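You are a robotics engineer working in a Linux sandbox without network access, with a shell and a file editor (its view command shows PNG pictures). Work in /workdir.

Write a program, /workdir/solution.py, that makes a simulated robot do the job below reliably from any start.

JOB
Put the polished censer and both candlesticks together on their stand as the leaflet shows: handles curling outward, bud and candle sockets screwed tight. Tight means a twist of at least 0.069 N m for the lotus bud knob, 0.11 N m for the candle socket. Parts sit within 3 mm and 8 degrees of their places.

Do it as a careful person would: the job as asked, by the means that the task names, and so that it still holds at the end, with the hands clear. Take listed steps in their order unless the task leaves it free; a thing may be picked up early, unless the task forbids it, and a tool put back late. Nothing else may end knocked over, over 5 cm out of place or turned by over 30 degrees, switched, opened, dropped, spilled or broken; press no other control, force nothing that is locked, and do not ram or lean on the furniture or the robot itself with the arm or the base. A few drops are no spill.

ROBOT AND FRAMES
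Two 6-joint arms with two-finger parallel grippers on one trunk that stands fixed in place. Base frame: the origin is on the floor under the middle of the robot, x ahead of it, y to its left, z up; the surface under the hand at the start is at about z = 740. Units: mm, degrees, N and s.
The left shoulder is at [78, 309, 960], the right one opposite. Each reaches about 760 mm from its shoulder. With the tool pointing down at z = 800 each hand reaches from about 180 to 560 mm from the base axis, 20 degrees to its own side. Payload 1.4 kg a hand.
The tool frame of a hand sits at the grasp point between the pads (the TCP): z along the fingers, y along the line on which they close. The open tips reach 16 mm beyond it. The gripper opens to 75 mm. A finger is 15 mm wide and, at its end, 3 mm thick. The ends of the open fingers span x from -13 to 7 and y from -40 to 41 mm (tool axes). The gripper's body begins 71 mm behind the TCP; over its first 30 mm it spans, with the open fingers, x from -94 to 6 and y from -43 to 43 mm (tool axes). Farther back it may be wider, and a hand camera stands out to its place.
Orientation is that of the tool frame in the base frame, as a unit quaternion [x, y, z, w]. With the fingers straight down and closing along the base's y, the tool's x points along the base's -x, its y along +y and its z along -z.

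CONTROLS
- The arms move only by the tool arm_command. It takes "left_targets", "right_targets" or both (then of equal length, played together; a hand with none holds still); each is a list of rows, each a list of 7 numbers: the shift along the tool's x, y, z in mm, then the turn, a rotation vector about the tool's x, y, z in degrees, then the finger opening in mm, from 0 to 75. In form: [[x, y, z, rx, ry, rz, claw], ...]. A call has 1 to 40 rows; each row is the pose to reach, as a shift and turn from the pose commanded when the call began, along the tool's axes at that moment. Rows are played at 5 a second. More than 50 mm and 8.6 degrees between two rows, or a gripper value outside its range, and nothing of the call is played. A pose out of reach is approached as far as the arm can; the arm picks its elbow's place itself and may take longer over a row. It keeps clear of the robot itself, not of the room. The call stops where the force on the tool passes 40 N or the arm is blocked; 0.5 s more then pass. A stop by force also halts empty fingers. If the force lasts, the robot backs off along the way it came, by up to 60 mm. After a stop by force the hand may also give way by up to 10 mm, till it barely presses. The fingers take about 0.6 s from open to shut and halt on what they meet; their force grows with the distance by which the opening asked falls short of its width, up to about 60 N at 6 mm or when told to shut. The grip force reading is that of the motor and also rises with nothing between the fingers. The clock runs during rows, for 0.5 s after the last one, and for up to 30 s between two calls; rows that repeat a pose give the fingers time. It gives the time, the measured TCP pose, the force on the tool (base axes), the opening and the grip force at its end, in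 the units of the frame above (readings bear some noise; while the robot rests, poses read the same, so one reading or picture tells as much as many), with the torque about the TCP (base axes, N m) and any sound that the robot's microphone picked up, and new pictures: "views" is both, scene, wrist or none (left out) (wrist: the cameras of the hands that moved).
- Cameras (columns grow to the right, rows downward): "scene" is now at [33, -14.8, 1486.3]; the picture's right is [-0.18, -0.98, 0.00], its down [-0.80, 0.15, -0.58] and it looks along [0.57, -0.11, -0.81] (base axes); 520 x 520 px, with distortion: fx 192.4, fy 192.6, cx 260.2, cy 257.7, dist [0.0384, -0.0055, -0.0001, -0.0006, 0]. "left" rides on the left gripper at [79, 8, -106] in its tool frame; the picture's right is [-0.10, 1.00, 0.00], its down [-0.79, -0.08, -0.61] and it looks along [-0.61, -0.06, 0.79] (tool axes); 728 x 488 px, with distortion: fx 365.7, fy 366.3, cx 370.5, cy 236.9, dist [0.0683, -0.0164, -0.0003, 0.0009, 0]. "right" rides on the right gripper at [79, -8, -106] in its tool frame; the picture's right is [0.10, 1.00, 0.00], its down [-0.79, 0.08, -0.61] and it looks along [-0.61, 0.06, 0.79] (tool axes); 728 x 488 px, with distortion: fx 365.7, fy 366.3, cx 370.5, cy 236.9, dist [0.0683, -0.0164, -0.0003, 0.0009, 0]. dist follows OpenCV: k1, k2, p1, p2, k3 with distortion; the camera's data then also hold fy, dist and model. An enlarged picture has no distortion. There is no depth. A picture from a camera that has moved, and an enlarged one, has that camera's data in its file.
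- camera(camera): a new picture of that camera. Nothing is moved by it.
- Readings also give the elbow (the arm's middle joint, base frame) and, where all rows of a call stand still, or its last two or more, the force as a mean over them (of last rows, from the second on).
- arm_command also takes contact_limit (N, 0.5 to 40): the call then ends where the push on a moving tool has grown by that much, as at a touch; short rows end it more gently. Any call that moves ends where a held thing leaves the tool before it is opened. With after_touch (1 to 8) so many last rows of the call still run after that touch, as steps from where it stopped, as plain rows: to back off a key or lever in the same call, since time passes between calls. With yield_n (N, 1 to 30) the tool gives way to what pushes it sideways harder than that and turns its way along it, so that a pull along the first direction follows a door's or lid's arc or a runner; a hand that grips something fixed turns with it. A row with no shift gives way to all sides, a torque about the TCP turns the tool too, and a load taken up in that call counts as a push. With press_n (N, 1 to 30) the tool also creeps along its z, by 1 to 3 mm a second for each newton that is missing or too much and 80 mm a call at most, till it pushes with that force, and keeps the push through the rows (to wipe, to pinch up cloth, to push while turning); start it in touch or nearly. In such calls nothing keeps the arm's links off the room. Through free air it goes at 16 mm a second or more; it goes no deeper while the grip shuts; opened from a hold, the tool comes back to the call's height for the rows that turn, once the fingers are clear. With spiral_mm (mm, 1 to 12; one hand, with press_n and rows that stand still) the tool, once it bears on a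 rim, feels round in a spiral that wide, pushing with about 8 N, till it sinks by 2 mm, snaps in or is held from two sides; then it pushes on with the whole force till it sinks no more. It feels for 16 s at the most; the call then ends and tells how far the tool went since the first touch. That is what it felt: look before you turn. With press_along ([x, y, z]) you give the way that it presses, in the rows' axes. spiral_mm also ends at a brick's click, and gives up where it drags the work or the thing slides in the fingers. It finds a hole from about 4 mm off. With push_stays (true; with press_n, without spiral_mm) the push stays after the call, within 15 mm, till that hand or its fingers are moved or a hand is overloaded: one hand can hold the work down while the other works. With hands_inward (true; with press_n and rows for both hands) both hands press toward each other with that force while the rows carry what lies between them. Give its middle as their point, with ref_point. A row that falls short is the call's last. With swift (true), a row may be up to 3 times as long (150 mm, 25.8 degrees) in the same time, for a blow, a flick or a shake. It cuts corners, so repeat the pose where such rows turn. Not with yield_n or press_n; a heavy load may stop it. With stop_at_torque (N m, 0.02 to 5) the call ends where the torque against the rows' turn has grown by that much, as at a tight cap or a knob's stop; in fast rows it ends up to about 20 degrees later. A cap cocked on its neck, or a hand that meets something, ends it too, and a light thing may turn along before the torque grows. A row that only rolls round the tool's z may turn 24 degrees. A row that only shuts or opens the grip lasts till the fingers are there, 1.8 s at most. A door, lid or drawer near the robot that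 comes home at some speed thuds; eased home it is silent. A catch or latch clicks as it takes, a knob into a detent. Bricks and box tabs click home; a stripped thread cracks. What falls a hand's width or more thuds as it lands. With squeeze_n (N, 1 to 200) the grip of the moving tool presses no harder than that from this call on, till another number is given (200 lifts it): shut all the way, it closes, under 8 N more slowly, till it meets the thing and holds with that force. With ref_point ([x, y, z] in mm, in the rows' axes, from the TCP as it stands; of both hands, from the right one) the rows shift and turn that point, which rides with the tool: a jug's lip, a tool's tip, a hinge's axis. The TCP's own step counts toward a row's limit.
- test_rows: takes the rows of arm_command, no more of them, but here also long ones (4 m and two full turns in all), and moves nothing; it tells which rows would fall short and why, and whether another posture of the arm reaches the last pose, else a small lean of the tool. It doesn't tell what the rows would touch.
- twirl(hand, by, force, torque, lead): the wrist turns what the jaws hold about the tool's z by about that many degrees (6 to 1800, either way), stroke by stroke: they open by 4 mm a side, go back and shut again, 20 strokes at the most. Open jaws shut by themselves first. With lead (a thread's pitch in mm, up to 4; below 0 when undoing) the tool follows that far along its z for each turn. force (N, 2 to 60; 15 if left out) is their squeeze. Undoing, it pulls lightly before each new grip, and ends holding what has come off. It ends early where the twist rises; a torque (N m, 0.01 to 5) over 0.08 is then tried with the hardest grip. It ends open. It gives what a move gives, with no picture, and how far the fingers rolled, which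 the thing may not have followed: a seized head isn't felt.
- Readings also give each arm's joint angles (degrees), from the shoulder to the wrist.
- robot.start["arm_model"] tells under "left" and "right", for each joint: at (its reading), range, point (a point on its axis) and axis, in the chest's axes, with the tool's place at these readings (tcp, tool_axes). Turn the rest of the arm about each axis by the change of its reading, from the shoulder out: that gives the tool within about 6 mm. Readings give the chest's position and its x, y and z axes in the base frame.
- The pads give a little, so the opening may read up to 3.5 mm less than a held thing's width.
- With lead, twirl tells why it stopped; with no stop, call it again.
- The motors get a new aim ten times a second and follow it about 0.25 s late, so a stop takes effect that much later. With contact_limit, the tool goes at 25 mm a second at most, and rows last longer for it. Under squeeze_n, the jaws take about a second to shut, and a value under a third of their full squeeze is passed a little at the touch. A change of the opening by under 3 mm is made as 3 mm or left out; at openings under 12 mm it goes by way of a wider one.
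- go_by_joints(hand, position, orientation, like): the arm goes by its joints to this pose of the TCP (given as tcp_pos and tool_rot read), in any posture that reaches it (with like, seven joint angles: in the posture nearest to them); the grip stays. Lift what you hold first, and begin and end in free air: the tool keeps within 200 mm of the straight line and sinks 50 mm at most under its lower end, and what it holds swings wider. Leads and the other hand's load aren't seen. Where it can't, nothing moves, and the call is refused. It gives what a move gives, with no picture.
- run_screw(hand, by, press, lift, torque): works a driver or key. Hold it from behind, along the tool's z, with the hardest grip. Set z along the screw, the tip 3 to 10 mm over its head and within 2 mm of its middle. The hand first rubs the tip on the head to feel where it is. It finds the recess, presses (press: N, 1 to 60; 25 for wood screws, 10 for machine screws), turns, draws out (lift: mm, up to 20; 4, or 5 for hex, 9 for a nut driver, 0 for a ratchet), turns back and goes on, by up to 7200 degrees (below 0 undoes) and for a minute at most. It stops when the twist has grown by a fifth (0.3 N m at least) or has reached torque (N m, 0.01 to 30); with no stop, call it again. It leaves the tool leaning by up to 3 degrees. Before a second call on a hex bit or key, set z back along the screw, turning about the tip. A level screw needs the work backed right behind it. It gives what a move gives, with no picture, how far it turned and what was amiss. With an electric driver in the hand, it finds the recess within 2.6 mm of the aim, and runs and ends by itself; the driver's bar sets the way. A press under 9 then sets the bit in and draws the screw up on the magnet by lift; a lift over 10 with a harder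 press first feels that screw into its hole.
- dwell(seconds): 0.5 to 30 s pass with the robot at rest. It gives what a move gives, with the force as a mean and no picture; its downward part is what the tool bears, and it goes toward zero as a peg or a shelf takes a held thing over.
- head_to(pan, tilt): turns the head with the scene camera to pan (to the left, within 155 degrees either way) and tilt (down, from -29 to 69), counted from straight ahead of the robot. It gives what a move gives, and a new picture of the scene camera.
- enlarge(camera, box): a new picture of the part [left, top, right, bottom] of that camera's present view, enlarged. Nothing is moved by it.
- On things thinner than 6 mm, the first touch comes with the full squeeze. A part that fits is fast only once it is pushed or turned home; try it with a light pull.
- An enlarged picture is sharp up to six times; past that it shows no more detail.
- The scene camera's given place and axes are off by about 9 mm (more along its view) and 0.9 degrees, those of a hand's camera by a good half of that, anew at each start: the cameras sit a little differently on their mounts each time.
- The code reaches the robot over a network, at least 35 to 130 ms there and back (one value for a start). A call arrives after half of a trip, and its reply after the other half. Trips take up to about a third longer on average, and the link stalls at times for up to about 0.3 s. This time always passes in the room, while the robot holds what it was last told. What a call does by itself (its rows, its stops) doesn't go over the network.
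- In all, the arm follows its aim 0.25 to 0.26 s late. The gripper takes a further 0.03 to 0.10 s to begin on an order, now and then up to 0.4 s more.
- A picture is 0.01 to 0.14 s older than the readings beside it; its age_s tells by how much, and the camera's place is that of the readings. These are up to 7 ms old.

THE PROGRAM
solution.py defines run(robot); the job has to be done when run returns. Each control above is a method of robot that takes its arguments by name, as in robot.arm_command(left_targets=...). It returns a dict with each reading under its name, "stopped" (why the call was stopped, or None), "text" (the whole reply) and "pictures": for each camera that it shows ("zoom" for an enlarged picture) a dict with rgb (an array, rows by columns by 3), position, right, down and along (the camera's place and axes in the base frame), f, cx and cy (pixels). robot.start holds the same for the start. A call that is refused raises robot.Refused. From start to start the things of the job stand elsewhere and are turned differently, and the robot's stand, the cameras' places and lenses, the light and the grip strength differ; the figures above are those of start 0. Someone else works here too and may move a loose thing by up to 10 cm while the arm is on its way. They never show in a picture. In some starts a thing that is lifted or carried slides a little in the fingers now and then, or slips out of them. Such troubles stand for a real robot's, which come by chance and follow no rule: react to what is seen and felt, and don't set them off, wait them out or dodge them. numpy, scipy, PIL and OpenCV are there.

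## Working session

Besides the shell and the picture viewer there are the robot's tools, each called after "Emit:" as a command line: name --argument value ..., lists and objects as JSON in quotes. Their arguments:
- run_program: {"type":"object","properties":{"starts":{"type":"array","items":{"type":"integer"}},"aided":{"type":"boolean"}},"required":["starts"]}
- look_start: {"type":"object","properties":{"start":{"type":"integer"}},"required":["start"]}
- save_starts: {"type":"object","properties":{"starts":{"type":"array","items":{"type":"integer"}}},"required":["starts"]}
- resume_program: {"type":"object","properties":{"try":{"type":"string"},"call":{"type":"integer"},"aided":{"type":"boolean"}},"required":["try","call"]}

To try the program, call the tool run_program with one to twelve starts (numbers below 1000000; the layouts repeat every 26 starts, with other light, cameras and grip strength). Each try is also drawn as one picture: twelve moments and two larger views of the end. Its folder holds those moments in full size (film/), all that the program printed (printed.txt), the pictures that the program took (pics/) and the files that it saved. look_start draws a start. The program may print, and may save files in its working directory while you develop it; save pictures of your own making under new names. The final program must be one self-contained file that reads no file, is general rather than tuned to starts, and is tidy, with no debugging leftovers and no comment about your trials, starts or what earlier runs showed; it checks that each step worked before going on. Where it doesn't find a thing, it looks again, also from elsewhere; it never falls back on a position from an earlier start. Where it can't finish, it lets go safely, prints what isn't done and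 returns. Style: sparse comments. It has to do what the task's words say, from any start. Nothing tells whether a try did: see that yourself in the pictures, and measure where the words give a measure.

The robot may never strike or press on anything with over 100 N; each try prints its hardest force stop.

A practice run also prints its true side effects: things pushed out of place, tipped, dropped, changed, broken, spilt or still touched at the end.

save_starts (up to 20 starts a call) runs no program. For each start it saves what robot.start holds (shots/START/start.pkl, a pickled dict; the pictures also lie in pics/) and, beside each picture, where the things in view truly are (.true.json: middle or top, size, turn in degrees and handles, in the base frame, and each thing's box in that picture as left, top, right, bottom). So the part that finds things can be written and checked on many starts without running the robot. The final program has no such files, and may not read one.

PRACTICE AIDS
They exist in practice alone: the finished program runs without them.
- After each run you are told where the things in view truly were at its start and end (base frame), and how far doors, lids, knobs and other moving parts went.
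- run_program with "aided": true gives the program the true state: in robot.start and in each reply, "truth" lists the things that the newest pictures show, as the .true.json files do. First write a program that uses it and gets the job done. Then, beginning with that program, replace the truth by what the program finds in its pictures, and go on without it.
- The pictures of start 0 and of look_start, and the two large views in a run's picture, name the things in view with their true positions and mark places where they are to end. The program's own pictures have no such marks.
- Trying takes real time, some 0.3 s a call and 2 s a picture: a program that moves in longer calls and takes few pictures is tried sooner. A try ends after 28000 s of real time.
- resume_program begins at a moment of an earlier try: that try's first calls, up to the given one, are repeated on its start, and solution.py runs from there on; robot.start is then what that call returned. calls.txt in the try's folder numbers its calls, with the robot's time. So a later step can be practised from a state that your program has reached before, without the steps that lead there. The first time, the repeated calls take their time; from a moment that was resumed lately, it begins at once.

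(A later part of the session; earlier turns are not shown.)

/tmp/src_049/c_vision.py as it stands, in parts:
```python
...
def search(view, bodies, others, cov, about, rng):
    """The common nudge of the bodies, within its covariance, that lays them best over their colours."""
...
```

```bash
cd /workdir; cat src/g_job.py src/h_run.py
```

```text
# ---------------------------------------------------------------- handling parts

# The least turn that takes each thread home; its tight twist, and the most that the arm's friction adds to that, in N m.
THREAD, TIGHT, FREE_TWIST = dict(bud=2300, socket=1550), dict(bud=.069, socket=.11), .12
# Where to try next for a seat, along the direction that the hand's camera sees worst.
DITHER = (0, 0, 0, 1.4, -1.4, 2.8, -2.8)


def expect(bench, arm, thing, view):
    """Makes sure that the picture shows the thing where it should be, or else looks for it afresh."""
    if not (view.trusted and (present(thing) or thing.base and thing.base.home and present(thing, .3))):
        bench.forget(thing)
        bench.things += find(view, bench.things, arm.bodies())
        raise Trouble(f'the {thing.kind} is not where it was')


def grip(bench, thing, move):
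    arm, kind = move.arm, thing.kind
    rise = headroom(kind, thing.T)

    def grasp(sought=None):
        expect(bench, arm, thing, bench.look(arm, sought))
        return thing.T @ move.tool

    gaps = np.minimum(opened(move.width) + (10, 5, 0), 75)
    room = bench.relief([thing]).under_fingers(thing.T @ move.tool, gaps)
    arm.opening = float(gaps[np.argmax(room > min(room[-1], 5) - .5)])
    bench.travel(arm, arm.solve(shift(z=rise) @ thing.T @ move.tool))
    T = grasp(thing)
    if abs(apply(inv(T), apply(arm.tool, PAD) - (0, 0, rise))[1]) > (arm.opening - move.width) / 2 - 4:
        note('hover', between(shift(z=rise) @ T, arm.tool))
        bench.slide(arm, shift(z=rise) @ T)
        arm.line_up(shift(z=rise) @ T @ shift(*PAD), shift(*PAD), 1.5, 4)
    bench.slide(arm, shift(z=7) @ T)
    if (arm.tool - T)[2, 3] > 19:
        raise Trouble(f'the fingers do not pass the {kind}')
    T = grasp()
    arm.line_up(T @ shift(*PAD), shift(*PAD), 1, 2)
    arm.lower(T, np.eye(4))
    T = grasp()
    arm.fingers(0)
    note('picked', kind, between(T, arm.tool), arm.gap, move.width)
    if not -5 < arm.gap - move.width < 4.5:
        bench.forget(thing)
        raise Trouble(f'the {kind} is not between the fingers')
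    off = between(shift(*PAD), inv(arm.tool) @ T @ shift(*PAD))
    arm.grip = arm.gripped = slipped(off[0], off[2], off[4]) @ inv(move.tool)


def lift(bench, arm, thing):
    arm.held, thing.base = thing, None
    thing.lifts += 1
    bench.withdraw(arm, 30)
    check_held(bench, arm, bench.look(arm))
    arm.gripped = arm.grip


def check_held(bench, arm, view):
    if arm.gap < 2 or not bench.look_at_held(arm, view):
        raise Trouble(f'the {arm.held.kind} has left the fingers')


def release(bench, arm, rise):
    arm.held = None
    arm.rest(2)
    arm.fingers(opened(arm.gap))
    bench.withdraw(arm, rise)


def best_turn(bench, arm, T, rise, turning=False):
    """The symmetric copy of the held part's goal pose that suits the arm best."""
    thing = arm.held
    poses = T @ symmetries(thing.kind)
    costs = tool_costs(arm, poses @ inv(arm.grip), arm.gap, bench.relief(), rise, True)
    costs = for_turning(costs) if turning else costs
    if np.isinf(costs.min()):
        raise Trouble(f'the {thing.kind} cannot be put there as it is held')
    return poses[costs.argmin()]


def insert(bench, arm, seat):
    """Brings the held part over its seat, lines it up and lowers it till it sits."""
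    thing, base, depth = arm.held, seat.base, seat.depth
    place = inv(base.T) @ best_turn(bench, arm, seat.pose, depth + 25, thing.kind in SCREWED)
    entry = 5.5 if depth > 11 else 4

    def goal(height):
        return shift(z=height) @ base.T @ place

    def measure():
        if watched and bench.look_across(arm, seat):
            return
        view = bench.look(arm)
        if not (view.trusted and any(present(t) for t in bench.things if t.chain()[-1] is base.chain()[-1])):
            raise Trouble(f'the {base.kind} is not where it was')
        check_held(bench, arm, view)

    def height():
        return (arm.tool @ arm.grip - goal(0))[2, 3]

    def line_up(aside):
        for _ in range(5):
            measure()
            note('over', between(goal(depth), arm.tool @ arm.grip), 'left', between(shift(*aside) @ goal(depth), arm.true(arm.solve_by([1], shift(*aside) @ goal(depth), arm.grip)) @ arm.grip)[:3])
            before, azimuth = arm.tool @ arm.grip, arm.q[0]
            arm.line_up(shift(*aside) @ goal(depth), arm.grip, .35, 5 if thing.kind in ROUND else .4)
            if norm(between(before, arm.tool @ arm.grip)[:3]) < (1 if watched else 1.5) and abs(arm.q[0] - azimuth) < .06:
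                break

    bench.travel(arm, arm.solve(goal(depth + 25) @ inv(arm.grip)))
    for attempt, dither in enumerate(DITHER):
        watched = False
        measure()
        # A hand's camera sees a handle between its fingers only edge-on, and judges any part's distance poorly.
        if attempt or thing.kind == 'handle':
            watched = bench.watch(arm, seat)
        aside = dither * unit(np.cross(arm.tool[:3, 1], (0, 0, 1)))
        bench.slide(arm, shift(*aside) @ goal(depth + 6) @ inv(arm.grip), 5)
        line_up(aside)
        # The bowl tips if one of its ears is pressed.
        arm.lower(goal(depth - entry), arm.grip, 1 if thing.kind == 'handle' else 2)
        note('entry', between(goal(depth), arm.tool @ arm.grip))
        measure()
        note('entry', between(goal(depth), arm.tool @ arm.grip))
        if height() < depth - entry + 2:
            if thing.kind in SCREWED:
                break
            bench.slide(arm, shift(*aside) @ goal(-2) @ inv(arm.grip), 4)
            arm.lower(goal(-3), arm.grip, 1)
            note('seated', between(goal(0), arm.tool @ arm.grip))
            if height() < 2:
                break
            if thing.kind == 'handle' and height() < 7:
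                # A peg that jams aslant rights itself when it is let go.
                arm.fingers(arm.gap + 6)
                arm.fingers(0)
                arm.lower(goal(0), arm.grip, 0)
                break
        bench.slide(arm, goal(depth + 22) @ inv(arm.grip))
        arm.sync()
    else:
        raise Trouble(f'the {thing.kind} does not go in')
    thing.sit(base, place)


def screw(bench, arm, thing):
    """Turns the gripped part home in strokes, pressing down so that its base takes up the twist."""
    arm.held, width = None, arm.gap
    angles = np.arange(-77, 78, 7)
    tools = thing.T @ shift(z=1) @ rz(angles) @ inv(arm.grip)
    blocked = np.isinf(tool_costs(arm, tools, width, bench.relief([thing]), 6, True))
    first, last = angles[blocked & (angles < -1)].max(initial=-99), angles[blocked & (angles > 1)].min(initial=99)
    angles, tools = (x[(angles > first) & (angles < last)] for x in (angles, tools))
    if np.ptp(angles) < 30:
        raise Trouble(f'there is no room to turn the {thing.kind}')
    back = arm.solve(tools)
    push = min(20, 68 / norm(between(fk(arm.hand, arm.q), fk(arm.hand, arm.q + arm.pushing(arm.q)))[:3]))
    arm.follow(arm.solve(shift(z=3) @ tools[angles < 1][::-1]), 3)
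    limit = max(thing.turned, THREAD[thing.kind]) + 900
    while thing.turned < limit:
        arm.fingers(width + SPARE + 2, 2)
        arm.follow(np.r_[back[:-1:2], back[[-1, -1]]], swift=True)
        arm.fingers(0, 3)
        if abs(arm.gap - width) > 3:
            bench.forget(thing)
            raise Trouble(f'the {thing.kind} has come off its thread')
        note('regrip', between(tools[-1], arm.tool).round(1))
        stroke = np.r_[back[[-1]], back[::-1], back[:1]]
        arm.follow(stroke, np.minimum(np.arange(1, len(stroke) + 1) / 3, 1) * push)
        thing.twists.append(arm.reply[f'{arm.hand}_torque'][2])
        thing.turned += np.ptp(angles)
        note('twist', len(thing.twists), round(thing.turned), push, thing.twists[-1], arm.reply[arm.hand + '_force'][2], between(tools[0], arm.tool)[:3].round(1))
        arm.follow(np.array([arm.q] * 3), np.array([2, 1, 0]) * push / 3)
        gained = (np.array(thing.twists[-2:]) - min(np.median(thing.twists[:8]), FREE_TWIST)) / TIGHT[thing.kind]
        if thing.turned > THREAD[thing.kind] and gained.min() > 1.2 and gained.mean() > 1.6:
            return
    raise Trouble(f'the {thing.kind} does not come tight')


def set_down(bench, arm, places, onward=0):
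    """Sets the held part down at the best of these places."""
    thing = arm.held
    for _ in range(3):
        tools, costs = landings(arm, thing.kind, arm.grip, arm.gap, places, bench.relief(), True)
        costs += np.reshape(onward, (-1, 1, 1))
        if np.isinf(costs.min(initial=np.inf)):
            raise Trouble(f'the {thing.kind} cannot be set down as it is held')
        i, j, k = np.unravel_index(costs.argmin(), costs.shape)
        T, planned = tools[i, j, k], arm.grip
        bench.travel(arm, arm.solve(shift(z=25) @ T))
        bench.look_at_held(arm, bench.look(arm))
        if arm.gap < 2:
            raise Trouble(f'the {thing.kind} has left the fingers')
        if norm(between(planned, arm.grip)) < 4:
            break
    bench.slide(arm, shift(z=5) @ T, 6)
    arm.lower(shift(z=-1.5) @ T, np.eye(4))
    note('set down', between(T, arm.tool), _, k, costs.min(), places[i][:3, 3])
    centre = apply(arm.tool @ arm.grip, thing.shape.mid * [1, 1, .5])
    thing.T = shift(*(centre - apply(places[i], thing.shape.mid * [1, 1, .5]))[:2]) @ places[i]
    release(bench, arm, headroom(thing.kind, thing.T))


def put_away(bench, arm):
    """Puts the held part where it stands safely."""
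    kind, relief = arm.held.kind, bench.relief()
    if kind == 'handle':
        seats = [s for s in handle_stations(bench.things) if occupant(bench.things, s) is None]
        costs = [tool_costs(arm, s.pose[None] @ inv(arm.grip), arm.gap, relief, 37, True)[0] for s in seats]
        if min(costs, default=np.inf) < np.inf:
            with suppress(Trouble):
                insert(bench, arm, seats[np.argmin(costs)])
                return release(bench, arm, 50)
    barred = near(np.array([t.T for t in bench.all('stand') if t is not arm.held]).reshape(-1, 4, 4))
    for lying in (True, False) if kind == 'handle' else (False, True)[:1 + (kind in LAID)]:
        with suppress(Trouble):
            places = free_places(bench, kind, relief, barred, lying)
            return set_down(bench, arm, places, norm(places[:, :2, 3] - arm.tool[:2, 3], axis=1) / 100)


def shove(bench, thing, arm, start, end):
    note('shove', thing.kind, arm.hand, start[:3, 3], end[:3, 3], lean_of(start))
    arm.opening = 0
    bench.travel(arm, arm.solve(shift(z=40) @ start))
    bench.look(arm)
    bench.slide(arm, shift(z=7) @ start)
    arm.lower(start, np.eye(4), 0)
    bench.slide(arm, end, 4)
    bench.slide(arm, nudge(end, between(end, start) * .2))
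    bench.withdraw(arm, 40)
    arm.fingers(40)
    bench.forget(thing)
    bench.survey()


def carry_out(bench, thing, move, seat):
    arm, kind = move.arm, thing.kind
    note('bring', kind, arm.hand, move.cost, thing.centre, move.places is not None)
    on_thread = kind in SCREWED and thing.base
    grip(bench, thing, move)
    if not on_thread:
        lift(bench, arm, thing)
        if isinstance(move.places, np.ndarray):
            set_down(bench, arm, move.places, move.onward)
            if kind == 'stand':
                bench.survey()
            return
        insert(bench, arm, move.places or seat)
    if kind in SCREWED:
        screw(bench, arm, thing)
        thing.home = True
    release(bench, arm, headroom(kind, thing.T))
    if not (bench.look(arm).trusted and present(thing, .4)):
        bench.survey()
    note('DONE', kind, thing.score, thing.contrast, truth_of(kind))
# ---------------------------------------------------------------- the job

HARD = 6


def unfinished(bench):
    """The kinds of part that are not yet in place, in the leaflet's order."""
    return [kind for kind in STEPS if sum(t.home for t in bench.all(kind)) < NEEDED[kind]]


def let_go(bench, arm):
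    """Leaves the hand open, empty and raised."""
    thing = arm.held
    if thing:
        arm.rest(4)
        if arm.gap > 2:
            with suppress(Trouble):
                bench.withdraw(arm, 30)
                bench.look_at_held(arm, bench.look(arm))
                put_away(bench, arm)
        if arm.held:
            thing.T = arm.tool @ arm.grip
            bench.forget(thing)
    if arm.opening == 0:
        release(bench, arm, 40)


def choose(bench, kind):
    """The next move toward having the parts of this kind in place."""
    for absent in bench.missing('stand', 'block', *STEPS):
        if absent in ('stand', kind) or not bench.setbacks and kind == 'plinth':
            bench.hunt(absent)
    if kind == 'plinth' and bench.all('stand')[0].lifts < 4 and rehearse(bench) > HARD:
        with suppress(Trouble):
            return stand_move(bench)
    with suppress(Trouble):
        later = [t for t in hemmed_in(bench) if t.kind != kind or NEEDED[kind] > 1]
        return clear_away(bench, later, near(bench.all('stand')[0].T))
    return with_room(bench, kind)


def awkward(bench, kind):
    """The loose parts of this kind that have eluded the fingers, or offer them no grasp."""
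    return [t for t in loose_parts(bench) if t.kind == kind and (
        norm((t.centre - bench.lost_at)[:2]) < 25 or site_costs(bench, kind, t.T, bench.relief([t])).min() > 15)]


def recover(bench):
    """Empties the hands and looks afresh."""
    for arm in bench.arms:
        arm.sync()
    for arm in bench.arms:
        let_go(bench, arm)
    bench.survey()


def assemble(bench):
    moves, record, stuck = 0, 0, False
    while unfinished(bench) and bench.setbacks < 12 and moves < 25:
        moves += 1
        try:
            kind = unfinished(bench)[0]
            if stuck and awkward(bench, kind):
                shove(bench, *best_shove(bench, awkward(bench, kind)))
            stuck = False
            carry_out(bench, *choose(bench, kind))
            if not unfinished(bench):
                bench.survey()
        except Trouble as why:
            print(why)
            note('TROUBLE', why, truth_of((unfinished(bench) or ['bud'])[0]))
            bench.setbacks += 1
            stuck = bench.setbacks % 3 == 0
            for _ in range(3):
                with suppress(Trouble):
                    recover(bench)
                    break
        if sum(t.home for t in bench.things) > record:
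            moves, record, bench.setbacks = 0, sum(t.home for t in bench.things), 0
        note(bench)


def run(robot):
    bench = Bench(robot)
    try:
        for arm in bench.arms:
            arm.sync()
        bench.survey()
        for arm in bench.arms:
            bench.calibrate(arm)
        assemble(bench)
    except (Trouble, robot.Refused) as why:
        print(why)
        with suppress(Trouble, robot.Refused):
            recover(bench)
    print('Not in place: ' + ', '.join(unfinished(bench)) if unfinished(bench) else 'The set is assembled.')
```

```bash
cd /workdir; cat src/c_vision.py; cat dev/hooks.py; cat dev/x1.py; cat dev/st.py
```

```text
# ---------------------------------------------------------------- pictures

def camera_pose(pic):
    return pose(pic['position'], Rotation.from_matrix(np.c_[pic['right'], pic['down'], pic['along']]))


def stitch(pics):
    """One picture out of enlargements that share their viewpoint."""
    f = min(p['f'] for p in pics)
    ends = np.array([(np.array([(0, 0), p['rgb'].shape[1::-1]]) - (p['cx'], p['cy'])) / p['f'] for p in pics])
    lo, hi = ends[:, 0].min(0), ends[:, 1].max(0)
    size, centre = tuple(int(v) for v in (hi - lo) * f), -lo * f
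    total = 0
    for p in pics:
        k = f / p['f']
        ramps = [np.minimum(np.arange(n) + 1, n - np.arange(n)).clip(0, 30) for n in p['rgb'].shape[:2]]
        weight = np.minimum.outer(*ramps)[..., None] ** 2
        place = np.array([[k, 0, centre[0] - k * p['cx']], [0, k, centre[1] - k * p['cy']]])
        total = total + cv2.warpAffine(np.dstack([p['rgb'] * weight, weight]).astype(np.float32), place, size)
    rgb = (total[..., :3] / np.maximum(total[..., 3:], 1e-3)).round().astype(np.uint8)
    return dict(pics[0], rgb=rgb, f=f, cx=centre[0], cy=centre[1])


class View:
    """A picture without distortion and the pose T of its camera."""

    def __init__(self, pic, T=None):
        self.rgb, self.f, self.c = pic['rgb'], pic['f'], np.array([pic['cx'], pic['cy']])
        if 'dist' in pic:
            K, plain = (np.array([[self.f, 0, self.c[0]], [0, fy, self.c[1]], [0, 0, 1]]) for fy in (pic['fy'], self.f))
            self.rgb = cv2.undistort(self.rgb, K, np.array(pic['dist']), None, plain)
        self.T = camera_pose(pic) if T is None else T
        self.size = np.array(self.rgb.shape[1::-1])
        self.valid = cv2.erode(self.rgb.any(2).astype(np.uint8), np.ones((9, 9)), borderValue=0) > 0
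        self._levels, self._masks = {}, None

    def level(self, blur):
        if blur not in self._levels:
            self._levels[blur] = np.log(cv2.GaussianBlur(self.rgb.astype(np.float32), (0, 0), blur) + 25)
        return self._levels[blur]

    def mask(self, colour):
        if self._masks is None:
            L = np.log(cv2.GaussianBlur(self.rgb.astype(np.float32), (0, 0), 1) + 6)
            red, warm = L[..., 0] - L[..., 1], L[..., 1] - L[..., 2]
            blue = (red + warm < -.12) & (warm < 0)
            if blue.mean() > .05:
                red = red - np.clip(np.median(red[blue]) + .15, -.08, .08)
                warm = warm - np.clip(np.median(warm[blue]) + .13, -.08, .08)
            brass = (warm > .28 + .8 * np.maximum(red, 0)) & (red > -.15)
            masks = dict(table=(red + warm < -.13) & (warm < 0), brass=brass, wood=(red > .17) & (warm < .1 + .9 * red))
            masks['paper'] = ~masks['table'] & ~masks['wood'] & (L[..., 1] > 4.3)
            self._masks = {k: cv2.morphologyEx(m.astype(np.uint8), cv2.MORPH_CLOSE, np.ones((3, 3)))
                           for k, m in masks.items()}
        return self._masks[colour]

    def local(self, X):
        return (X - self.T[:3, 3]) @ self.T[:3, :3]

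    def project(self, X):
        X = self.local(X)
        return self.f * X[..., :2] / np.maximum(X[..., 2:], 1) + self.c

    def on_level(self, u, height):
        ray = self.T[:3, :3] @ np.r_[(u - self.c) / self.f, 1]
        return self.T[:3, 3] + ray * (height - self.T[2, 3]) / min(ray[2], -1e-3)

    def paint(self, image, body, origin=0, scale=1, value=1):
        for L in body.shape.solids:
            X = apply(body.T, L)
            if self.local(X)[..., 2].min() > 10:
                u = np.round(((self.project(X) - origin + .5) / scale - .5) * 16).astype(np.int32)
                for j in range(len(L) - 1):
                    cv2.fillConvexPoly(image, cv2.convexHull(u[j:j + 2].reshape(-1, 2)), value, shift=4)
        return image


def read_at(image, u):
    u = u.astype(np.float32).reshape(len(u), -1, 2)
    return cv2.remap(image, u[..., 0], u[..., 1], cv2.INTER_LINEAR, borderMode=cv2.BORDER_REPLICATE)


# ---------------------------------------------------------------- fitting shapes to pictures

Outline = namedtuple('Outline', 'X u normal rim spacing')


def outline(view, body, blockers, most=400, border=0):
    """Points on the body's visible edges, with their pixels and outward normals in the picture."""
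    shape, eye = body.shape, view.T[:3, 3]
    toward = (eye - body.T[:3, 3]) @ body.T[:3, :3] - shape.points
    a, b = (np.einsum('ij,ij->i', face, toward) > 0 for face in (shape.face_a, shape.face_b))
    k = np.flatnonzero((a != b) | (a & shape.sharp))
    X = apply(body.T, shape.points[k])
    u = view.project(X)
    keep = (view.local(X)[:, 2] > 20) & (u > -border).all(1) & (u < view.size - 1 + border).all(1)
    if not border:
        keep[keep] = view.valid[tuple(u[keep].astype(int).T[::-1])]
    stride = 1 + keep.sum() // (2 * most)
    k, X = k[keep][::stride], X[keep][::stride]
    sight = unit(body.centre - eye)
    for other in blockers:
        off = other.centre - eye
        if len(k) and norm(np.cross(off, sight)) < other.shape.radius + shape.radius * 1.3:
            keep = ~other.shape.hides(other.T, X, eye)
            k, X = k[keep], X[keep]
    u, R = view.project(X), .1 * body.T[:3, :3].T
    along = view.project(X + shape.tangent[k] @ R) - u
    normal = unit(along[:, ::-1] * [1, -1])
    outward = view.project(X + (shape.face_a + shape.face_b)[k] @ R) - u
    normal *= np.where((outward * normal).sum(1) < 0, -1, 1)[:, None]
    keep = norm(along, axis=1) * view.local(X)[:, 2] / view.f > .025
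    spacing = norm(along, axis=1) * 10 * shape.length[k] * stride
    return Outline(X[keep], u[keep], normal[keep], ((a != b) & shape.tinted)[k][keep], spacing[keep])


def edges(view, line, reach):
    """Offsets along each normal, and how much each looks like an edge."""
    step = max(1, round(reach / 16))
    d = np.arange(-np.ceil(reach / step) - 2, np.ceil(reach / step) + 3) * step
    aside = line.normal[:, ::-1] * [-1.5 * step, 1.5 * step]
    rays = [read_at(view.level(.8 * step), (line.u + s * aside)[:, None] + line.normal[:, None] * d[:, None])
            for s in (-1, 0, 1)]
    mean = sum(rays) / 3
    slope = norm(mean[:, 2:] - mean[:, :-2], axis=2)
    a, b, c = slope[:, :-2], slope[:, 1:-1], slope[:, 2:]
    peak = (b > a) & (b >= c) & (b > .025)
    clean = np.maximum(b - .7 * norm(rays[2] - rays[0], axis=2)[:, 2:-2], 0) ** 2
    offset = d[2:-2] + peak * step * .5 * (a - c) / np.minimum(a - 2 * b + c, -1e-9)
    return offset, peak * clean / (clean + .06 ** 2)


def pixel_rates(view, line, about):
    X = view.local(line.X)
    g = np.c_[line.normal, -(line.normal * X[:, :2]).sum(1) / X[:, 2]] * view.f / X[:, 2:] @ view.T[:3, :3].T
    return np.c_[g, np.radians(np.cross(line.X - about, g))]


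def fit(view, bodies, others=(), camera=None, reach=(12, 6, 3)):
    """Moves the free bodies, and the camera if it has a covariance, so that the outlines meet the edges."""
    free = [b for b in bodies if b.cov is not None]
    prior = block_diag(*[inv(c) for c in [np.eye(6) * 1e-9 if camera is None else camera] + [b.cov for b in free]])
    total, H = np.zeros(len(prior)), prior
    for px in reach:
        data = {}
        for body in bodies:
            body.score = body.seen = 0
            line = outline(view, body, [*bodies, *others])
            if len(line.u) >= 8:
                J = np.zeros((len(line.u), len(prior)))
                J[:, :6] = -pixel_rates(view, line, view.T[:3, 3])
                for i, mover in enumerate(free, 1):
                    if mover in body.chain():
                        J[:, 6 * i:6 * i + 6] = pixel_rates(view, line, mover.T[:3, 3])
                data[body] = (*edges(view, line, px), J, np.minimum(line.spacing / 60, .1), line)
        if not data:
            break
        offset, strength, J, share = (np.concatenate([row[i] for row in data.values()]) for i in range(4))
        d = np.zeros(len(prior))
        for s in np.geomspace(px / 2, max(px / 6, .6), 8):
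            miss = offset - (J @ d)[:, None]
            p = strength * np.exp(-.5 * (miss / s) ** 2)
            p *= share[:, None] / (p.sum(1, keepdims=True) + .15) / s ** 2
            H = (J.T * p.sum(1)) @ J + prior
            d = d + np.linalg.solve(H, J.T @ (p * miss).sum(1) - prior @ (total + d))
        total += d
        for body, (offset, strength, J, share, line) in data.items():
            hit = (strength * np.exp(-.5 * (offset - (J @ d)[:, None]) ** 2)).max(1)
            body.score, body.seen = np.average(hit, weights=line.spacing), line.spacing.sum()
            body.contrast = body.score
            if body.shape.colour and line.rim.any():
                sides = read_at(view.mask(body.shape.colour), line.u[:, None] + line.normal[:, None] * [[-4], [4]])
                body.contrast = (sides[line.rim] @ [1., -1.]).mean()
        view.T = nudge(view.T, d[:6])
        pivots = {b: b.T[:3, 3] for b in free}
        for body in bodies:
            for mover in body.chain():
                if mover in pivots:
                    body.T = nudge(body.T, d[6:].reshape(-1, 6)[free.index(mover)], pivots[mover])
    return inv(H)


def search(view, bodies, others, cov, about, rng):
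    """The common nudge of the bodies, within its covariance, that lays them best over their colours."""
    lines = {b: outline(view, b, [b, *others], 60, view.f * .2) for b in bodies}
    mean, scatter, info = np.zeros(6), 1.5 * cov, inv(cov)
    for n, blur in ((2500, 6), (800, 5), (500, 3), (400, 2), (400, 2)):
        blur *= view.f / 365
        d = rng.multivariate_normal(mean, scatter, n)
        R = Rotation.from_rotvec(d[:, 3:], degrees=True).as_matrix()
        soft = {c: cv2.GaussianBlur((view.mask(c) * view.valid).astype(np.float32), (0, 0), blur)
                for c in {b.shape.colour for b in bodies}}
        score = -np.einsum('ni,ij,nj->n', d, info, d)
        for body, line in lines.items():
            if line.rim.any():
                u = view.project((line.X[line.rim] - about) @ R.transpose(0, 2, 1) + (about + d[:, :3])[:, None])
                step = line.normal[line.rim] * blur
                gain = read_at(soft[body.shape.colour], u - step) - read_at(soft[body.shape.colour], u + step)
                gain *= ((u > blur * 3) & (u < view.size - blur * 3)).all(2)
                score += gain @ line.spacing[line.rim] * 365 / view.f
        elite = d[np.argsort(-score)[:12]]
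        mean, scatter = elite[0], (elite - elite[0]).T @ (elite - elite[0]) / 24 + scatter * .08
    return mean


# ---------------------------------------------------------------- finding things

def level_cov(lateral, turning):
    return spread([lateral, lateral, .001, .001, .001, turning])


def ways_to_rest(kind):
    upright = [0] if kind in ROUND else np.arange(0, 360 if kind == 'leaflet' else 180, 10)
    ways = [] if kind == 'handle' else [rz(upright)]
    ways += [rz([0] if kind in ROUND and tilt(T) > 170 else np.arange(0, 360, 20)) @ T for T in FALLEN.get(kind, ())]
    return ways


def judge(view, thing, others, blob):
    """Fits a guessed thing and rates it by its edges and by how well it covers its blob."""
    px = view.f / view.local(thing.centre)[2]
    thing.cov = level_cov(8, 12)
    fit(view, [thing], others, reach=np.array([.25, .1, 0, 0]) * px * min(thing.shape.radius, 60) + 3)
    stamp = view.paint(np.zeros_like(blob), thing) * view.valid
    shared, own, whole = (cv2.countNonZero(m) for m in (stamp & blob, stamp, blob))
    thing.rating = .5 * thing.score + shared / max(own, 1) * (shared / whole) ** .7
    return thing


def guesses(view, kind, spot, votes, floor):
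    """The placings of a kind of thing near a pixel that gather the most votes."""
    shape = SHAPES[kind]
    spot = view.on_level(spot, floor + min(shape.mid[2], 25))
    px = view.f / view.local(spot)[2]
    scale = max(1, round(px * shape.radius / 22))
    half = int(px * shape.radius / scale * 1.15) + 2
    corner = np.round(view.project(spot)) - 2 * half * scale
    place = np.array([[1, 0, -corner[0]], [0, 1, -corner[1]]])
    window = cv2.resize(cv2.warpAffine(votes, place, (4 * half * scale,) * 2), (4 * half,) * 2,
                        interpolation=cv2.INTER_AREA)
    for way in ways_to_rest(kind):
        found = []
        for R in way:
            thing = Thing(kind, resting(kind, R @ shift(*-shape.mid), floor))
            thing.T = shift(*(view.on_level(view.project(spot), thing.centre[2]) - thing.centre)) @ thing.T
            stamp = view.paint(np.zeros((2 * half,) * 2, np.float32), thing, corner + half * scale, scale)
            _, gain, _, at = cv2.minMaxLoc(cv2.matchTemplate(window, stamp, cv2.TM_CCORR))
            u = view.project(thing.centre) + (np.array(at) - half) * scale
            thing.T = shift(*(view.on_level(u, thing.centre[2]) - thing.centre)) @ thing.T
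            found.append((gain * scale ** 2, thing))
        yield from sorted(found, key=lambda pair: -pair[0])[:4]


def find(view, known, others=()):
    """Things that the picture shows and that are missing from the known ones."""
    blue = cv2.morphologyEx(view.mask('table'), cv2.MORPH_OPEN, np.ones((15, 15)))
    if not blue.any():
        return []
    top = cv2.fillConvexPoly(np.zeros_like(blue), cv2.convexHull(cv2.findNonZero(blue)), 1)
    have = list(known)
    for colour in 'paper', 'wood':
        have += lying_about(view, have, others, colour, top, TABLE)
    for least in .62, .62:
        have += seated(view, have, others, least)
        have += lying_about(view, have, others, 'brass', top, TABLE)
    have += seated(view, have, others, .42)
    for wood in [t for t in have if t.shape.colour == 'wood']:
        top = cv2.dilate(view.paint(np.zeros_like(blue), wood), np.ones((41, 41)))
        have += [t for t in lying_about(view, have, others, 'brass', top, TABLE + wood.shape.hi[2])
                 if (abs(apply(inv(wood.T), t.centre)) < wood.shape.hi)[:2].all()]
    return have[len(known):]


def lying_about(view, known, others, colour, region, floor):
    """Missing things of one colour that rest on a level surface within a region of the picture."""
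    slots = [k for k in (NEEDED - Counter(t.kind for t in known)).elements() if SHAPES[k].colour == colour]
    if not slots:
        return []
    taken = np.zeros_like(region)
    for body in [*others] + [t for t in known if t.shape.colour in (colour, 'paper')]:
        view.paint(taken, body)
    free = region * view.valid * (1 - cv2.dilate(taken, np.ones((7, 7))))
    mask = view.mask(colour) * free
    against = (free * (1. - mask) * np.where(view.mask('table'), 1, .2)).astype(np.float32)
    mask = cv2.morphologyEx(cv2.morphologyEx(mask, cv2.MORPH_OPEN, np.ones((4, 4))), cv2.MORPH_CLOSE, np.ones((7, 7)))
    n, labels, stats, spots = cv2.connectedComponentsWithStats(mask)
    rows, found = [], []
    for i in range(1, n):
        area, px = stats[i, 4], view.f / view.local(view.on_level(spots[i], floor))[2]
        if area > {'brass': 150, 'wood': 2000, 'paper': 8000}[colour] * px ** 2:
            blob = (labels == i).astype(np.uint8)
            options = [pair for k in set(slots) for pair in guesses(view, k, spots[i], blob - against, floor)]
            least = max(.6 * max(gain for gain, _ in options), .2 * area)
            rated = [judge(view, t, [*known, *others], blob) for gain, t in options if gain > least]
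            rows.append({t.kind: t for t in sorted(rated, key=lambda t: t.rating)})
    worth = np.array([[max(row[k].rating - .75, 0) ** 2 if k in row else 0 for k in slots] for row in rows])
    for i, j in zip(*linear_sum_assignment(worth, maximize=True)) if rows else ():
        if worth[i, j] and not any(overlap(rows[i][slots[j]], t) for t in known + found if t.kind != 'leaflet'):
            found.append(rows[i][slots[j]])
    return found


def overlap(a, b):
    if norm(a.centre - b.centre) > a.shape.radius + b.shape.radius:
        return False
    inside = [apply(inv(q.T) @ p.T, p.shape.rough) for p, q in ((a, b), (b, a))]
    return any(((X > q.shape.lo + 1) & (X < q.shape.hi - 1)).all(1).mean() > .25 for X, q in zip(inside, (b, a)))


def seated(view, known, others, least):
    """Missing parts that the picture shows on their seats, or in the block."""
    have = list(known)
    for kind in STEPS:
        for _ in range(NEEDED[kind] - sum(t.kind == kind for t in have)):
            options = []
            for seat in handle_stations(have) if kind == 'handle' else open_seats(have, kind):
                for height in ((0, 4) if kind in SCREWED else (0,)) if not occupant(have, seat) else ():
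                    thing = Thing(kind, seat.pose)
                    thing.sit(seat.base, seat.T @ shift(z=height))
                    thing.cov = level_cov(1, 2)
                    fit(view, [thing], [*have, *others], reach=(4, 3))
                    thing.rating = (thing.score + .5 * thing.contrast) * (thing.seen > 60)
                    options.append(thing)
            best = max(options, key=lambda t: t.rating, default=None)
            if best and best.rating > (least if kind in SCREWED else max(least, .55)):
                have.append(best)
    return have[len(known):]
# ---- dev hooks
import sys,pickle,time,os
sys.path.insert(0,'/workdir/dev')
from PIL import Image
np.set_printoptions(precision=2,suppress=True,linewidth=200)
class _Rec:
    def __init__(s,robot): s._r=robot;s.start=robot.start;s.Refused=robot.Refused;s.n=0;s.last=robot.start;s.truth=robot.start.get('truth');s.t=0
    def __getattr__(s,name):
        def f(**k):
            r=getattr(s._r,name)(**k);s.n+=1;s.last=r;s.t=r.get('time',s.t)
            if r.get('truth'): s.truth=r['truth']
            for l in r['text'].split('\n'):
                if any(w in l.lower() for w in('sound','heard','click','thud','crack','short','slid')): note('TEXT',l[:200])
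            return r
        return f
_R=None;_log=open('log.txt','w',buffering=1)
_homes=[1]
def note(*a,across=None):
    if across: _overlay(across[0],across[1],[b for b in across[2].bodies() if b is not across[2].held],f'a{_R.n:04d}.jpg');pickle.dump(dict(rgb=across[0].rgb,f=across[0].f,c=across[0].c,T=across[0].T,bodies=[(getattr(b,'kind','handle'),b.T) for b in across[1]],tool=across[2].tool,gap=across[2].gap),open(f'across{_R.n:04d}.pkl','wb'))
    if isinstance(a[0],Bench):
        n=sum(t.home for t in a[0].things)
        if n!=_homes[0] or not os.path.exists('state_1.pkl'): _homes[0]=n;save_state(a[0],n)
        return
    print(f'[{_R.n} {_R.t:.0f}s c{time.process_time():.0f}]',*[f'{x:.2f}' if isinstance(x,float) else x for x in a],file=_log)
def _kind(t): return {'knob':'bud'}.get(t['name'].split()[-1],t['name'].split()[-1])
def truth_of(kind): return [(t['centre'],t['yaw'],t['tilt']) for t in _R.truth or () if _kind(t)==kind]
def _overlay(view,bodies,others,name):
    im=view.rgb.copy()
    for b in bodies:
        l=outline(view,b,[*bodies,*others],1500)
        for p in l.u[::2]: cv2.circle(im,tuple(int(v) for v in np.round(p*16)),7,(255,0,255),-1,cv2.LINE_AA,4)
    Image.fromarray(im).save(name,quality=90)
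_look=Bench.look
def _look2(self,arm,focus=None):
    T0=arm.tool;v=_look(self,arm,focus);seen=[t for t in self.things if t.seen>0 and t is not arm.held and t.kind!='leaflet']
    note('look',arm.hand,v.trusted,'d',between(T0,arm.tool).round(1),' '.join(f'{t.kind[:4]}{t.score:.2f}/{t.contrast:.1f}' for t in seen if t.seen>150))
    _overlay(v,seen,arm.bodies(),f'o{_R.n:04d}.jpg')
    return v
Bench.look=_look2
_held=Bench.look_at_held
def _offset(t):
    c=[x for x in _R.truth or () if _kind(x)==t.kind]
    if not c: return None,None
    x=min(c,key=lambda x:norm(t.centre-x['centre']));return t.centre-x['centre'],x['tilt']
def _held2(self,arm,v):
    g=arm.gripped;t=arm.held
    keep=(dict(rgb=v.rgb,f=v.f,c=v.c,T=v.T,things=[(t.kind,t.T) for t in self.things if t is not arm.held],kind=t.kind,tool=arm.tool,q=arm.q,gap=arm.gap,grip=arm.gripped,hand=arm.hand,truth=_R.truth))
    ok=_held(self,arm,v)
    if g is not arm.gripped or not ok: pickle.dump(keep,open(f'held{_R.n:04d}.pkl','wb'))
    d,tl=_offset(t);ref=[o for o in (_offset(x)[0] for x in self.things if x is not t and x.seen>100 and x.kind!='leaflet' and x.score>.45) if o is not None]
    err=((d-np.median(ref,0))@arm.tool[:3,:3]).round(1) if d is not None and ref else None
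    note('held',t.kind,'SLID' if g is not arm.gripped else '',f'gap {arm.gap} err(tool axes)',err,'tilt',round(float(tilt(t.T))),tl)
    _overlay(v,[x for x in self.things if (x.seen>0 or x is t) and x.kind!='leaflet'],arm.bodies()[:3],f'o{_R.n:04d}.jpg')
    return ok
Bench.look_at_held=_held2
def record(robot):
    global _R
    _R=_Rec(robot);return _R
def save_state(bench,name):
    ts=bench.things
    d=dict(n=_R.n,things=[(t.kind,t.T,ts.index(t.base) if t.base else None,{k:v for k,v in vars(t).items() if k in('home','turned','twists','lifts','place')}) for t in ts],
           arms=[{k:(ts.index(v) if isinstance(v,Thing) else v) for k,v in vars(a).items() if k not in('robot','reply')} for a in bench.arms],
           bench={k:v for k,v in vars(bench).items() if k not in('robot','things','arms')})
    pickle.dump(d,open(f'state_{name}.pkl','wb'));note('STATE',name)
def load_state(robot,path):
    d=pickle.load(open(path,'rb'));_R.n=d['n'];b=Bench.__new__(Bench);vars(b).update(d['bench']);b.robot=robot
    b.things=[Thing(k,T) for k,T,_,_ in d['things']]
    for t,(_,_,i,x) in zip(b.things,d['things']): t.base=None if i is None else b.things[i];vars(t).update(x)
    b.arms=[]
    for x in d['arms']:
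        a=Arm.__new__(Arm);vars(a).update(x);a.robot=robot;a.held=None if a.held is None else b.things[a.held];b.arms.append(a)
    return b
_play=Arm.play;_pl=open('plays.pkl','wb')
def _play2(self,aims,*a,**k):
    q0,a0=self.q,self.aim
    try: _play(self,aims,*a,**k)
    finally:
        pickle.dump(dict(n=_R.n,hand=self.hand,q0=q0,a0=a0,aims=np.array(aims),q=self.q,held=self.held and self.held.kind,grip=self.grip,by=[sys._getframe(i).f_code.co_name for i in(1,2,3)],tag=getattr(self,'tag',None),force=self.reply[self.hand+'_force'],torque=self.reply[self.hand+'_torque'],gap=self.gap),_pl);_pl.flush()
Arm.play=_play2

_survey=Bench.survey
def _survey2(self,*a,**k):
    before=list(self.things);v=_survey(self,*a,**k);_overlay(v,self.things,[],f's{_R.n:04d}.jpg')
    note('survey gone',[(t.kind,round(t.score,2),round(t.contrast,2)) for t in before if t not in self.things],'new',[t.kind[:4] for t in self.things if t not in before],'missing',list((NEEDED-Counter(t.kind for t in self.things)).elements()))
    return v
Bench.survey=_survey2

_run=run
def run(robot): _run(record(robot))
import sys;sys.path.insert(0,'/workdir/dev')
from sol import *
import sol,pickle,time
np.set_printoptions(precision=2,suppress=True,linewidth=200)
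sol.note=lambda *a,**k:None
def load(path):
    d=pickle.load(open(path,'rb'));b=Bench.__new__(Bench);vars(b).update(d['bench']);b.robot=None
    b.things=[Thing(k,T) for k,T,_,_ in d['things']]
    for t,(_,_,i,x) in zip(b.things,d['things']): t.base=None if i is None else b.things[i];vars(t).update(x)
    for t in b.things:
        if t.base and not hasattr(t,'place'): t.place=inv(t.base.T)@t.T
    b.arms=[]
    for x in d['arms']:
        a=Arm.__new__(Arm);vars(a).update(x);a.held=None if a.held is None else b.things[a.held];b.arms.append(a)
    return b
```

```bash
cd /workdir; ls runs | tail -20; ls runs/049_start22 | head -30; for s in 20 21 23 24 25; do echo == $s; grep -h "twist" runs/049_start$s/log.txt | awk '{print}' | cut -c1-120 | awk 'BEGIN{p=0} {n=$0; print n}' | tail -3; done
```

```text
043_start14
044_start0
045_start0
045_start11
046_start0
046_start11
047_start11
047_start13
047_start2
047_start5
048_start16
048_start17
048_start18
048_start19
049_start20
049_start21
049_start22
049_start23
049_start24
049_start25
calls.txt
film
film.png
log.txt
o0019.jpg
o0022.jpg
o0025.jpg
o0028.jpg
o0034.jpg
o0037.jpg
o0040.jpg
o0043.jpg
o0048.jpg
o0053.jpg
o0058.jpg
o0061.jpg
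o0101.jpg
o0131.jpg
o0150.jpg
o0180.jpg
o0199.jpg
o0229.jpg
o0247.jpg
pics
plays.pkl
printed.txt
s0015.jpg
s0075.jpg
s0086.jpg
s0097.jpg
== 20
[1019 1666s c126] twist 9 1386 18.50 0.20 18.90 [-2.6  3.  -4. ]
[1024 1678s c126] twist 10 1540 18.50 0.28 18.30 [-4.2  4.9 -6.2]
[1029 1690s c126] twist 11 1694 18.50 0.30 17.50 [-4.4  4.6 -5.5]
== 21
[924 1616s c125] twist 9 1386 20 0.26 16.10 [-2.1  2.1 -3.5]
[929 1629s c125] twist 10 1540 20 0.33 17.40 [-3.4  3.5 -3.4]
[934 1641s c125] twist 11 1694 20 0.28 17.20 [-3.9  2.9 -3.5]
== 23
[840 1422s c95] twist 9 1386 20 0.24 18.30 [-2.4  1.7 -3.8]
[845 1435s c95] twist 10 1540 20 0.35 20.40 [-2.6  3.6 -1.8]
[850 1448s c95] twist 11 1694 20 0.27 19.80 [-2.2  3.5 -3.2]
== 24
[1008 1690s c151] twist 9 1386 20 0.33 18.90 [-2.8  1.1 -3.9]
[1013 1703s c151] twist 10 1540 20 0.32 18.90 [-4.4  2.2 -4.6]
[1018 1715s c151] twist 11 1694 20 0.37 19.70 [-3.7  1.7 -4. ]
== 25
[883 1426s c111] twist 9 1386 20 0.33 19.10 [-1.8  0.4 -4.6]
[888 1439s c111] twist 10 1540 20 0.34 18.70 [-2.1  2.8 -2.5]
[893 1451s c112] twist 11 1694 20 0.37 19.10 [-1.3  2.  -2.5]
```

```bash
cd /workdir; cat > dev/twists.py <<'EOF'
import sys,re,glob
for d in sys.argv[1:]:
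    print('==',d);cur=[]
    for l in open(d+'/log.txt'):
        m=re.search(r'twist (\d+) (\d+) (\S+) (\S+)',l)
        if m:
            if m[1]=='1' and cur: print('  ',' '.join(cur));cur=[]
            cur.append(m[4].replace('0.','.'))
    print('  ',' '.join(cur))
EOF
python dev/twists.py runs/048_start1? runs/049_start2[01345]; cat runs/049_start22/printed.txt; cut -c1-220 runs/049_start22/log.txt | head -70
```

```text
== runs/048_start16
   .06 .06 .04 .02 .06 .05 .06 .02 .02 .04 .05 .05 .00 .18 .24
   .01 .03 .06 .04 .03 .01 .04 .02 .25 .25 .23
   .02 .08 .03 .06 .03 .08 .01 .04 .26 .29 .34
== runs/048_start17
   .04 .02 .03 .02 .05 .05 .05 .04 .06 .09 .08 .09 .07 .15 .12 .12 .15 .17 .17 .17 .14 .15 .12 .18 .15 .20 .15 .17 .17 .17 .10 .24 .24
   .05 .06 .07 .07 .06 .08 .03 .07 .31 .30 .31
   .07 .08 .04 .05 .09 .06 .07 .04 .30 .34 .31
== runs/048_start18
   .08 .11 .08 .06 .06 .07 .09 .06 .08 .09 .04 .05 .05 .26 .30
   .05 .07 .05 .07 .10 .05 .07 .10 .17 .33 .31
   .08 .09 .12 .07 .06 .09 .08 .11 .23 .36 .31
== runs/048_start19
   .09 .08 .05 .07 .06 .05 .08 .06 .02 .05 .02 .04 .02 .03 .17 .16
   .04 .06 .07 .05 .05 .07 .05 .05 .28 .37 .39
   .04 .01 .05 .06 .08 .06 .04 .03 .18 .25 .26
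== runs/049_start20
   .00 .02 .03 .04 .03 .01 .01 .00 .00 .04 .05 .04 -.02 .24 .21
   .03 .06 .05 .05 .06 .08 .08 .03 .25 .28 .30
   .00 .03 .05 .00 -.01 .02 .02 .00 .20 .28 .30
== runs/049_start21
   .07 .10 .07 .11 .10 .09 .06 .08 .08 .10 .09 .04 .13 .32 .28
   .06 .11 .09 .10 .09 .05 .13 .06 .23 .29 .31
   .10 .10 .08 .08 .09 .06 .09 .04 .26 .33 .28
== runs/049_start23
   .05 .07 .03 .07 .04 .08 .02 .06 .10 .07 .06 .05 .03 .23 .15
   .04 .03 .04 -.01 .02 .05 .03 .04 .22 .33 .23
   .05 .05 .06 .05 .07 .06 .06 .03 .24 .35 .27
== runs/049_start24
   .04 .04 .01 .05 .06 .02 .04 .04 .09 .02 .04 .04 .04 .25 .28
   .05 .04 .05 .03 .07 .06 .04 .07 .26 .28 .25
   .04 .01 .04 .02 .06 .07 .03 .07 .33 .32 .37
== runs/049_start25
   .05 .05 .02 .02 .07 -.01 .05 .07 .08 .08 .08 .04 .05 .13 .21 .20
   .04 .00 .02 .08 .03 .04 .06 .03 .27 .27 .30
   .09 .07 .08 .08 .08 .07 .04 .05 .33 .34 .37
the plinth is not where it was
no plinth is within reach
no plinth is within reach
the left arm fell short
nothing can be pushed into the open
the left arm fell short
the left arm fell short
nothing can be pushed into the open
the left arm fell short
the left arm fell short
nothing can be pushed into the open
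the left arm fell short
the bud is not where it was
Not in place: plinth, bowl, lid, bud, handle, foot, stem, dish, socket
[15 12s c7] survey gone [] new ['leaf', 'bloc', 'stan', 'hand', 'hand', 'foot', 'bowl', 'stem', 'sock', 'bud', 'dish', 'foot', 'dish', 'stem', 'sock', 'lid'] missing ['plinth']
[19 24s c8] look left True d [ 0.4 -7.9  2.8 -4.  -2.  -0.7] bloc0.65/1.0 stan0.77/0.8 hand0.60/0.9 hand0.55/0.8 stem0.70/0.5 sock0.18/0.3 lid0.27/0.5
[22 28s c9] look left True d [ 0.6  2.  -1.1  0.2  0.   0. ] bloc0.86/0.7 stan0.69/1.0 hand0.53/0.9 foot0.60/0.8 sock0.33/0.2
[25 33s c9] look left True d [-1.  -0.8 -1.1  0.1 -0.   0.1] bloc0.67/1.0 stan0.81/0.6 hand0.60/0.8 hand0.64/0.9 foot0.70/1.0 bowl0.54/0.9 stem0.57/0.9
[28 37s c9] look left True d [-0.1  1.  -0.9  0.  -0.  -0.2] stan0.82/1.0 foot0.73/0.8 bowl0.45/0.9 stem0.68/1.0 sock0.58/1.0 foot0.72/0.9 dish0.66/0.8
[34 48s c10] look right True d [12.7 -5.9  3.4 -2.9  2.4  2.6] bloc0.39/0.6 stan0.73/0.6 foot0.44/0.4 stem0.64/0.8 sock0.19/0.3
[37 52s c11] look right True d [-1.3 -0.9 -1.6  0.   0.   0.1] bloc0.67/0.9 stan0.74/0.5 foot0.70/0.9 stem0.66/0.6 sock0.70/0.8 sock0.16/0.3
[40 57s c11] look right True d [ 1.7 -1.8 -0.4 -0.5  0.1 -0. ] bloc0.68/0.9 stan0.84/0.7 hand0.69/0.9 hand0.65/0.9 foot0.68/1.0 stem0.61/0.9 sock0.70/1.0
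[43 61s c11] look right True d [-0.9 -0.3 -0.6 -0.1  0.2  0.2] bloc0.68/1.0 stan0.82/0.9 hand0.62/0.8 hand0.67/0.9 foot0.72/1.0 sock0.67/1.0 dish0.59/0.8
[48 76s c11] look left True d [ 1.3  1.3 -3.3  0.5 -0.1  0.1] stan0.83/0.7 bowl0.54/0.8 dish0.44/0.5 lid0.25/0.3
[53 89s c12] look right True d [ 2.9  2.5  0.   0.3 -0.3 -0. ] stan0.69/0.6 bowl0.53/0.9 dish0.69/0.6 sock0.19/0.1 lid0.34/0.5
[58 102s c13] look left True d [-0.3 -0.2 -0.7  0.1  0.  -0. ] stan0.84/1.0 bowl0.60/0.8 foot0.76/0.9 dish0.68/0.7 lid0.22/0.3
[58 102s c14] bring plinth left 3.35 [ 211.36 -134.62  751.  ] False
[61 108s c14] look left False d [-0.1  0.1  0.4 -0.1  0.1 -0. ] stan0.88/0.7 lid0.14/0.1 plin0.15/0.2
[61 108s c15] TROUBLE the plinth is not where it was []
[75 124s c16] survey gone [('lid', np.float64(0.3), np.float64(0.44))] new ['plin', 'lid'] missing []
[75 124s c16] STATE 1
[75 124s c18] TROUBLE no plinth is within reach []
[86 131s c19] survey gone [] new [] missing []
[86 131s c22] TROUBLE no plinth is within reach []
[97 138s c23] survey gone [] new [] missing []
[97 138s c36] bring lid left 24.36 [ 202.36 -135.23  758.3 ] True
[101 166s c36] look left True d [ 1.1 -1.1 -1.5 -0.  -0.1  0.1] stan0.92/0.8 plin0.60/0.7 lid0.72/0.8
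[102 167s c36] TEXT left hand out of reach, approached as far as the arm can: row 1 (row 1: the arm would meet the robot's body; short by 11.0 mm and 1.0 degrees)
[102 167s c36] TROUBLE the left arm fell short []
[116 181s c37] survey gone [] new [] missing []
[116 181s c38] TROUBLE nothing can be pushed into the open []
[127 187s c39] survey gone [] new [] missing []
[127 187s c52] bring lid left 24.70 [ 202.05 -135.16  758.3 ] True
[131 213s c52] look left True d [ 0.2 -0.5 -0.2 -0.1  0.  -0. ] plin0.59/0.7 lid0.73/0.8
[132 214s c52] TEXT left hand out of reach, approached as far as the arm can: row 1 (row 1: the arm would meet the robot's body; short by 8.0 mm and 1.0 degrees)
[132 214s c52] TROUBLE the left arm fell short []
[146 229s c53] survey gone [] new [] missing []
[146 229s c65] bring lid left 25.88 [ 202.01 -135.16  758.3 ] True
[150 254s c65] look left True d [-0.  -0.1 -0.1 -0.   0.  -0. ] plin0.58/0.7 lid0.73/0.7
[151 256s c65] TEXT left hand out of reach, approached as far as the arm can: row 1 (row 1: the arm would meet the robot's body; short by 7.0 mm and 1.0 degrees)
[151 256s c65] TROUBLE the left arm fell short []
[165 270s c67] survey gone [] new [] missing []
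[165 270s c67] TROUBLE nothing can be pushed into the open []
[176 276s c68] survey gone [] new [] missing []
[176 276s c75] bring lid left 24.24 [ 202.04 -135.23  758.3 ] True
[180 296s c75] look left True d [ 0.1 -0.1 -0.1  0.   0.   0. ] plin0.58/0.7 lid0.72/0.7
[181 297s c75] TEXT left hand out of reach, approached as far as the arm can: row 1 (row 1: the arm would meet the robot's body; short by 8.0 mm and 1.0 degrees)
[181 297s c75] TROUBLE the left arm fell short []
[195 311s c76] survey gone [] new [] missing []
[195 311s c82] bring lid left 25.62 [ 201.94 -135.31  758.3 ] True
[199 331s c82] look left True d [ 0.  -0.1  0.  -0.   0.  -0. ] plin0.57/0.7 lid0.72/0.7
[200 332s c82] TEXT left hand out of reach, approached as far as the arm can: row 1 (row 1: the arm would meet the robot's body; short by 7.0 mm and 1.0 degrees)
[200 332s c82] TROUBLE the left arm fell short []
[214 346s c83] survey gone [] new [] missing []
[214 346s c84] TROUBLE nothing can be pushed into the open []
[225 352s c85] survey gone [] new [] missing []
[225 352s c92] bring lid left 25.00 [ 201.92 -135.32  758.3 ] True
[229 371s c92] look left True d [-0.  -0.2 -0.2  0.   0.  -0. ] plin0.58/0.6 lid0.72/0.8
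[230 372s c92] TEXT left hand out of reach, approached as far as the arm can: row 1 (row 1: the arm would meet the robot's body; short by 7.0 mm and 0.0 degrees)
[230 372s c92] TROUBLE the left arm fell short []
[244 387s c93] survey gone [] new [] missing []
[244 387s c127] bring bud right 6.17 [414.75  64.56 755.8 ] True
[247 425s c127] look right True d [-0.3 -3.7 -4.1 -0.3  0.1 -0.1] bloc0.61/0.5 stan0.62/0.5 hand0.71/0.9 foot0.64/0.7 bud0.20/0.1 dish0.34/0.5
[247 425s c127] TROUBLE the bud is not where it was []
[260 436s c128] survey gone [] new [] missing []
```

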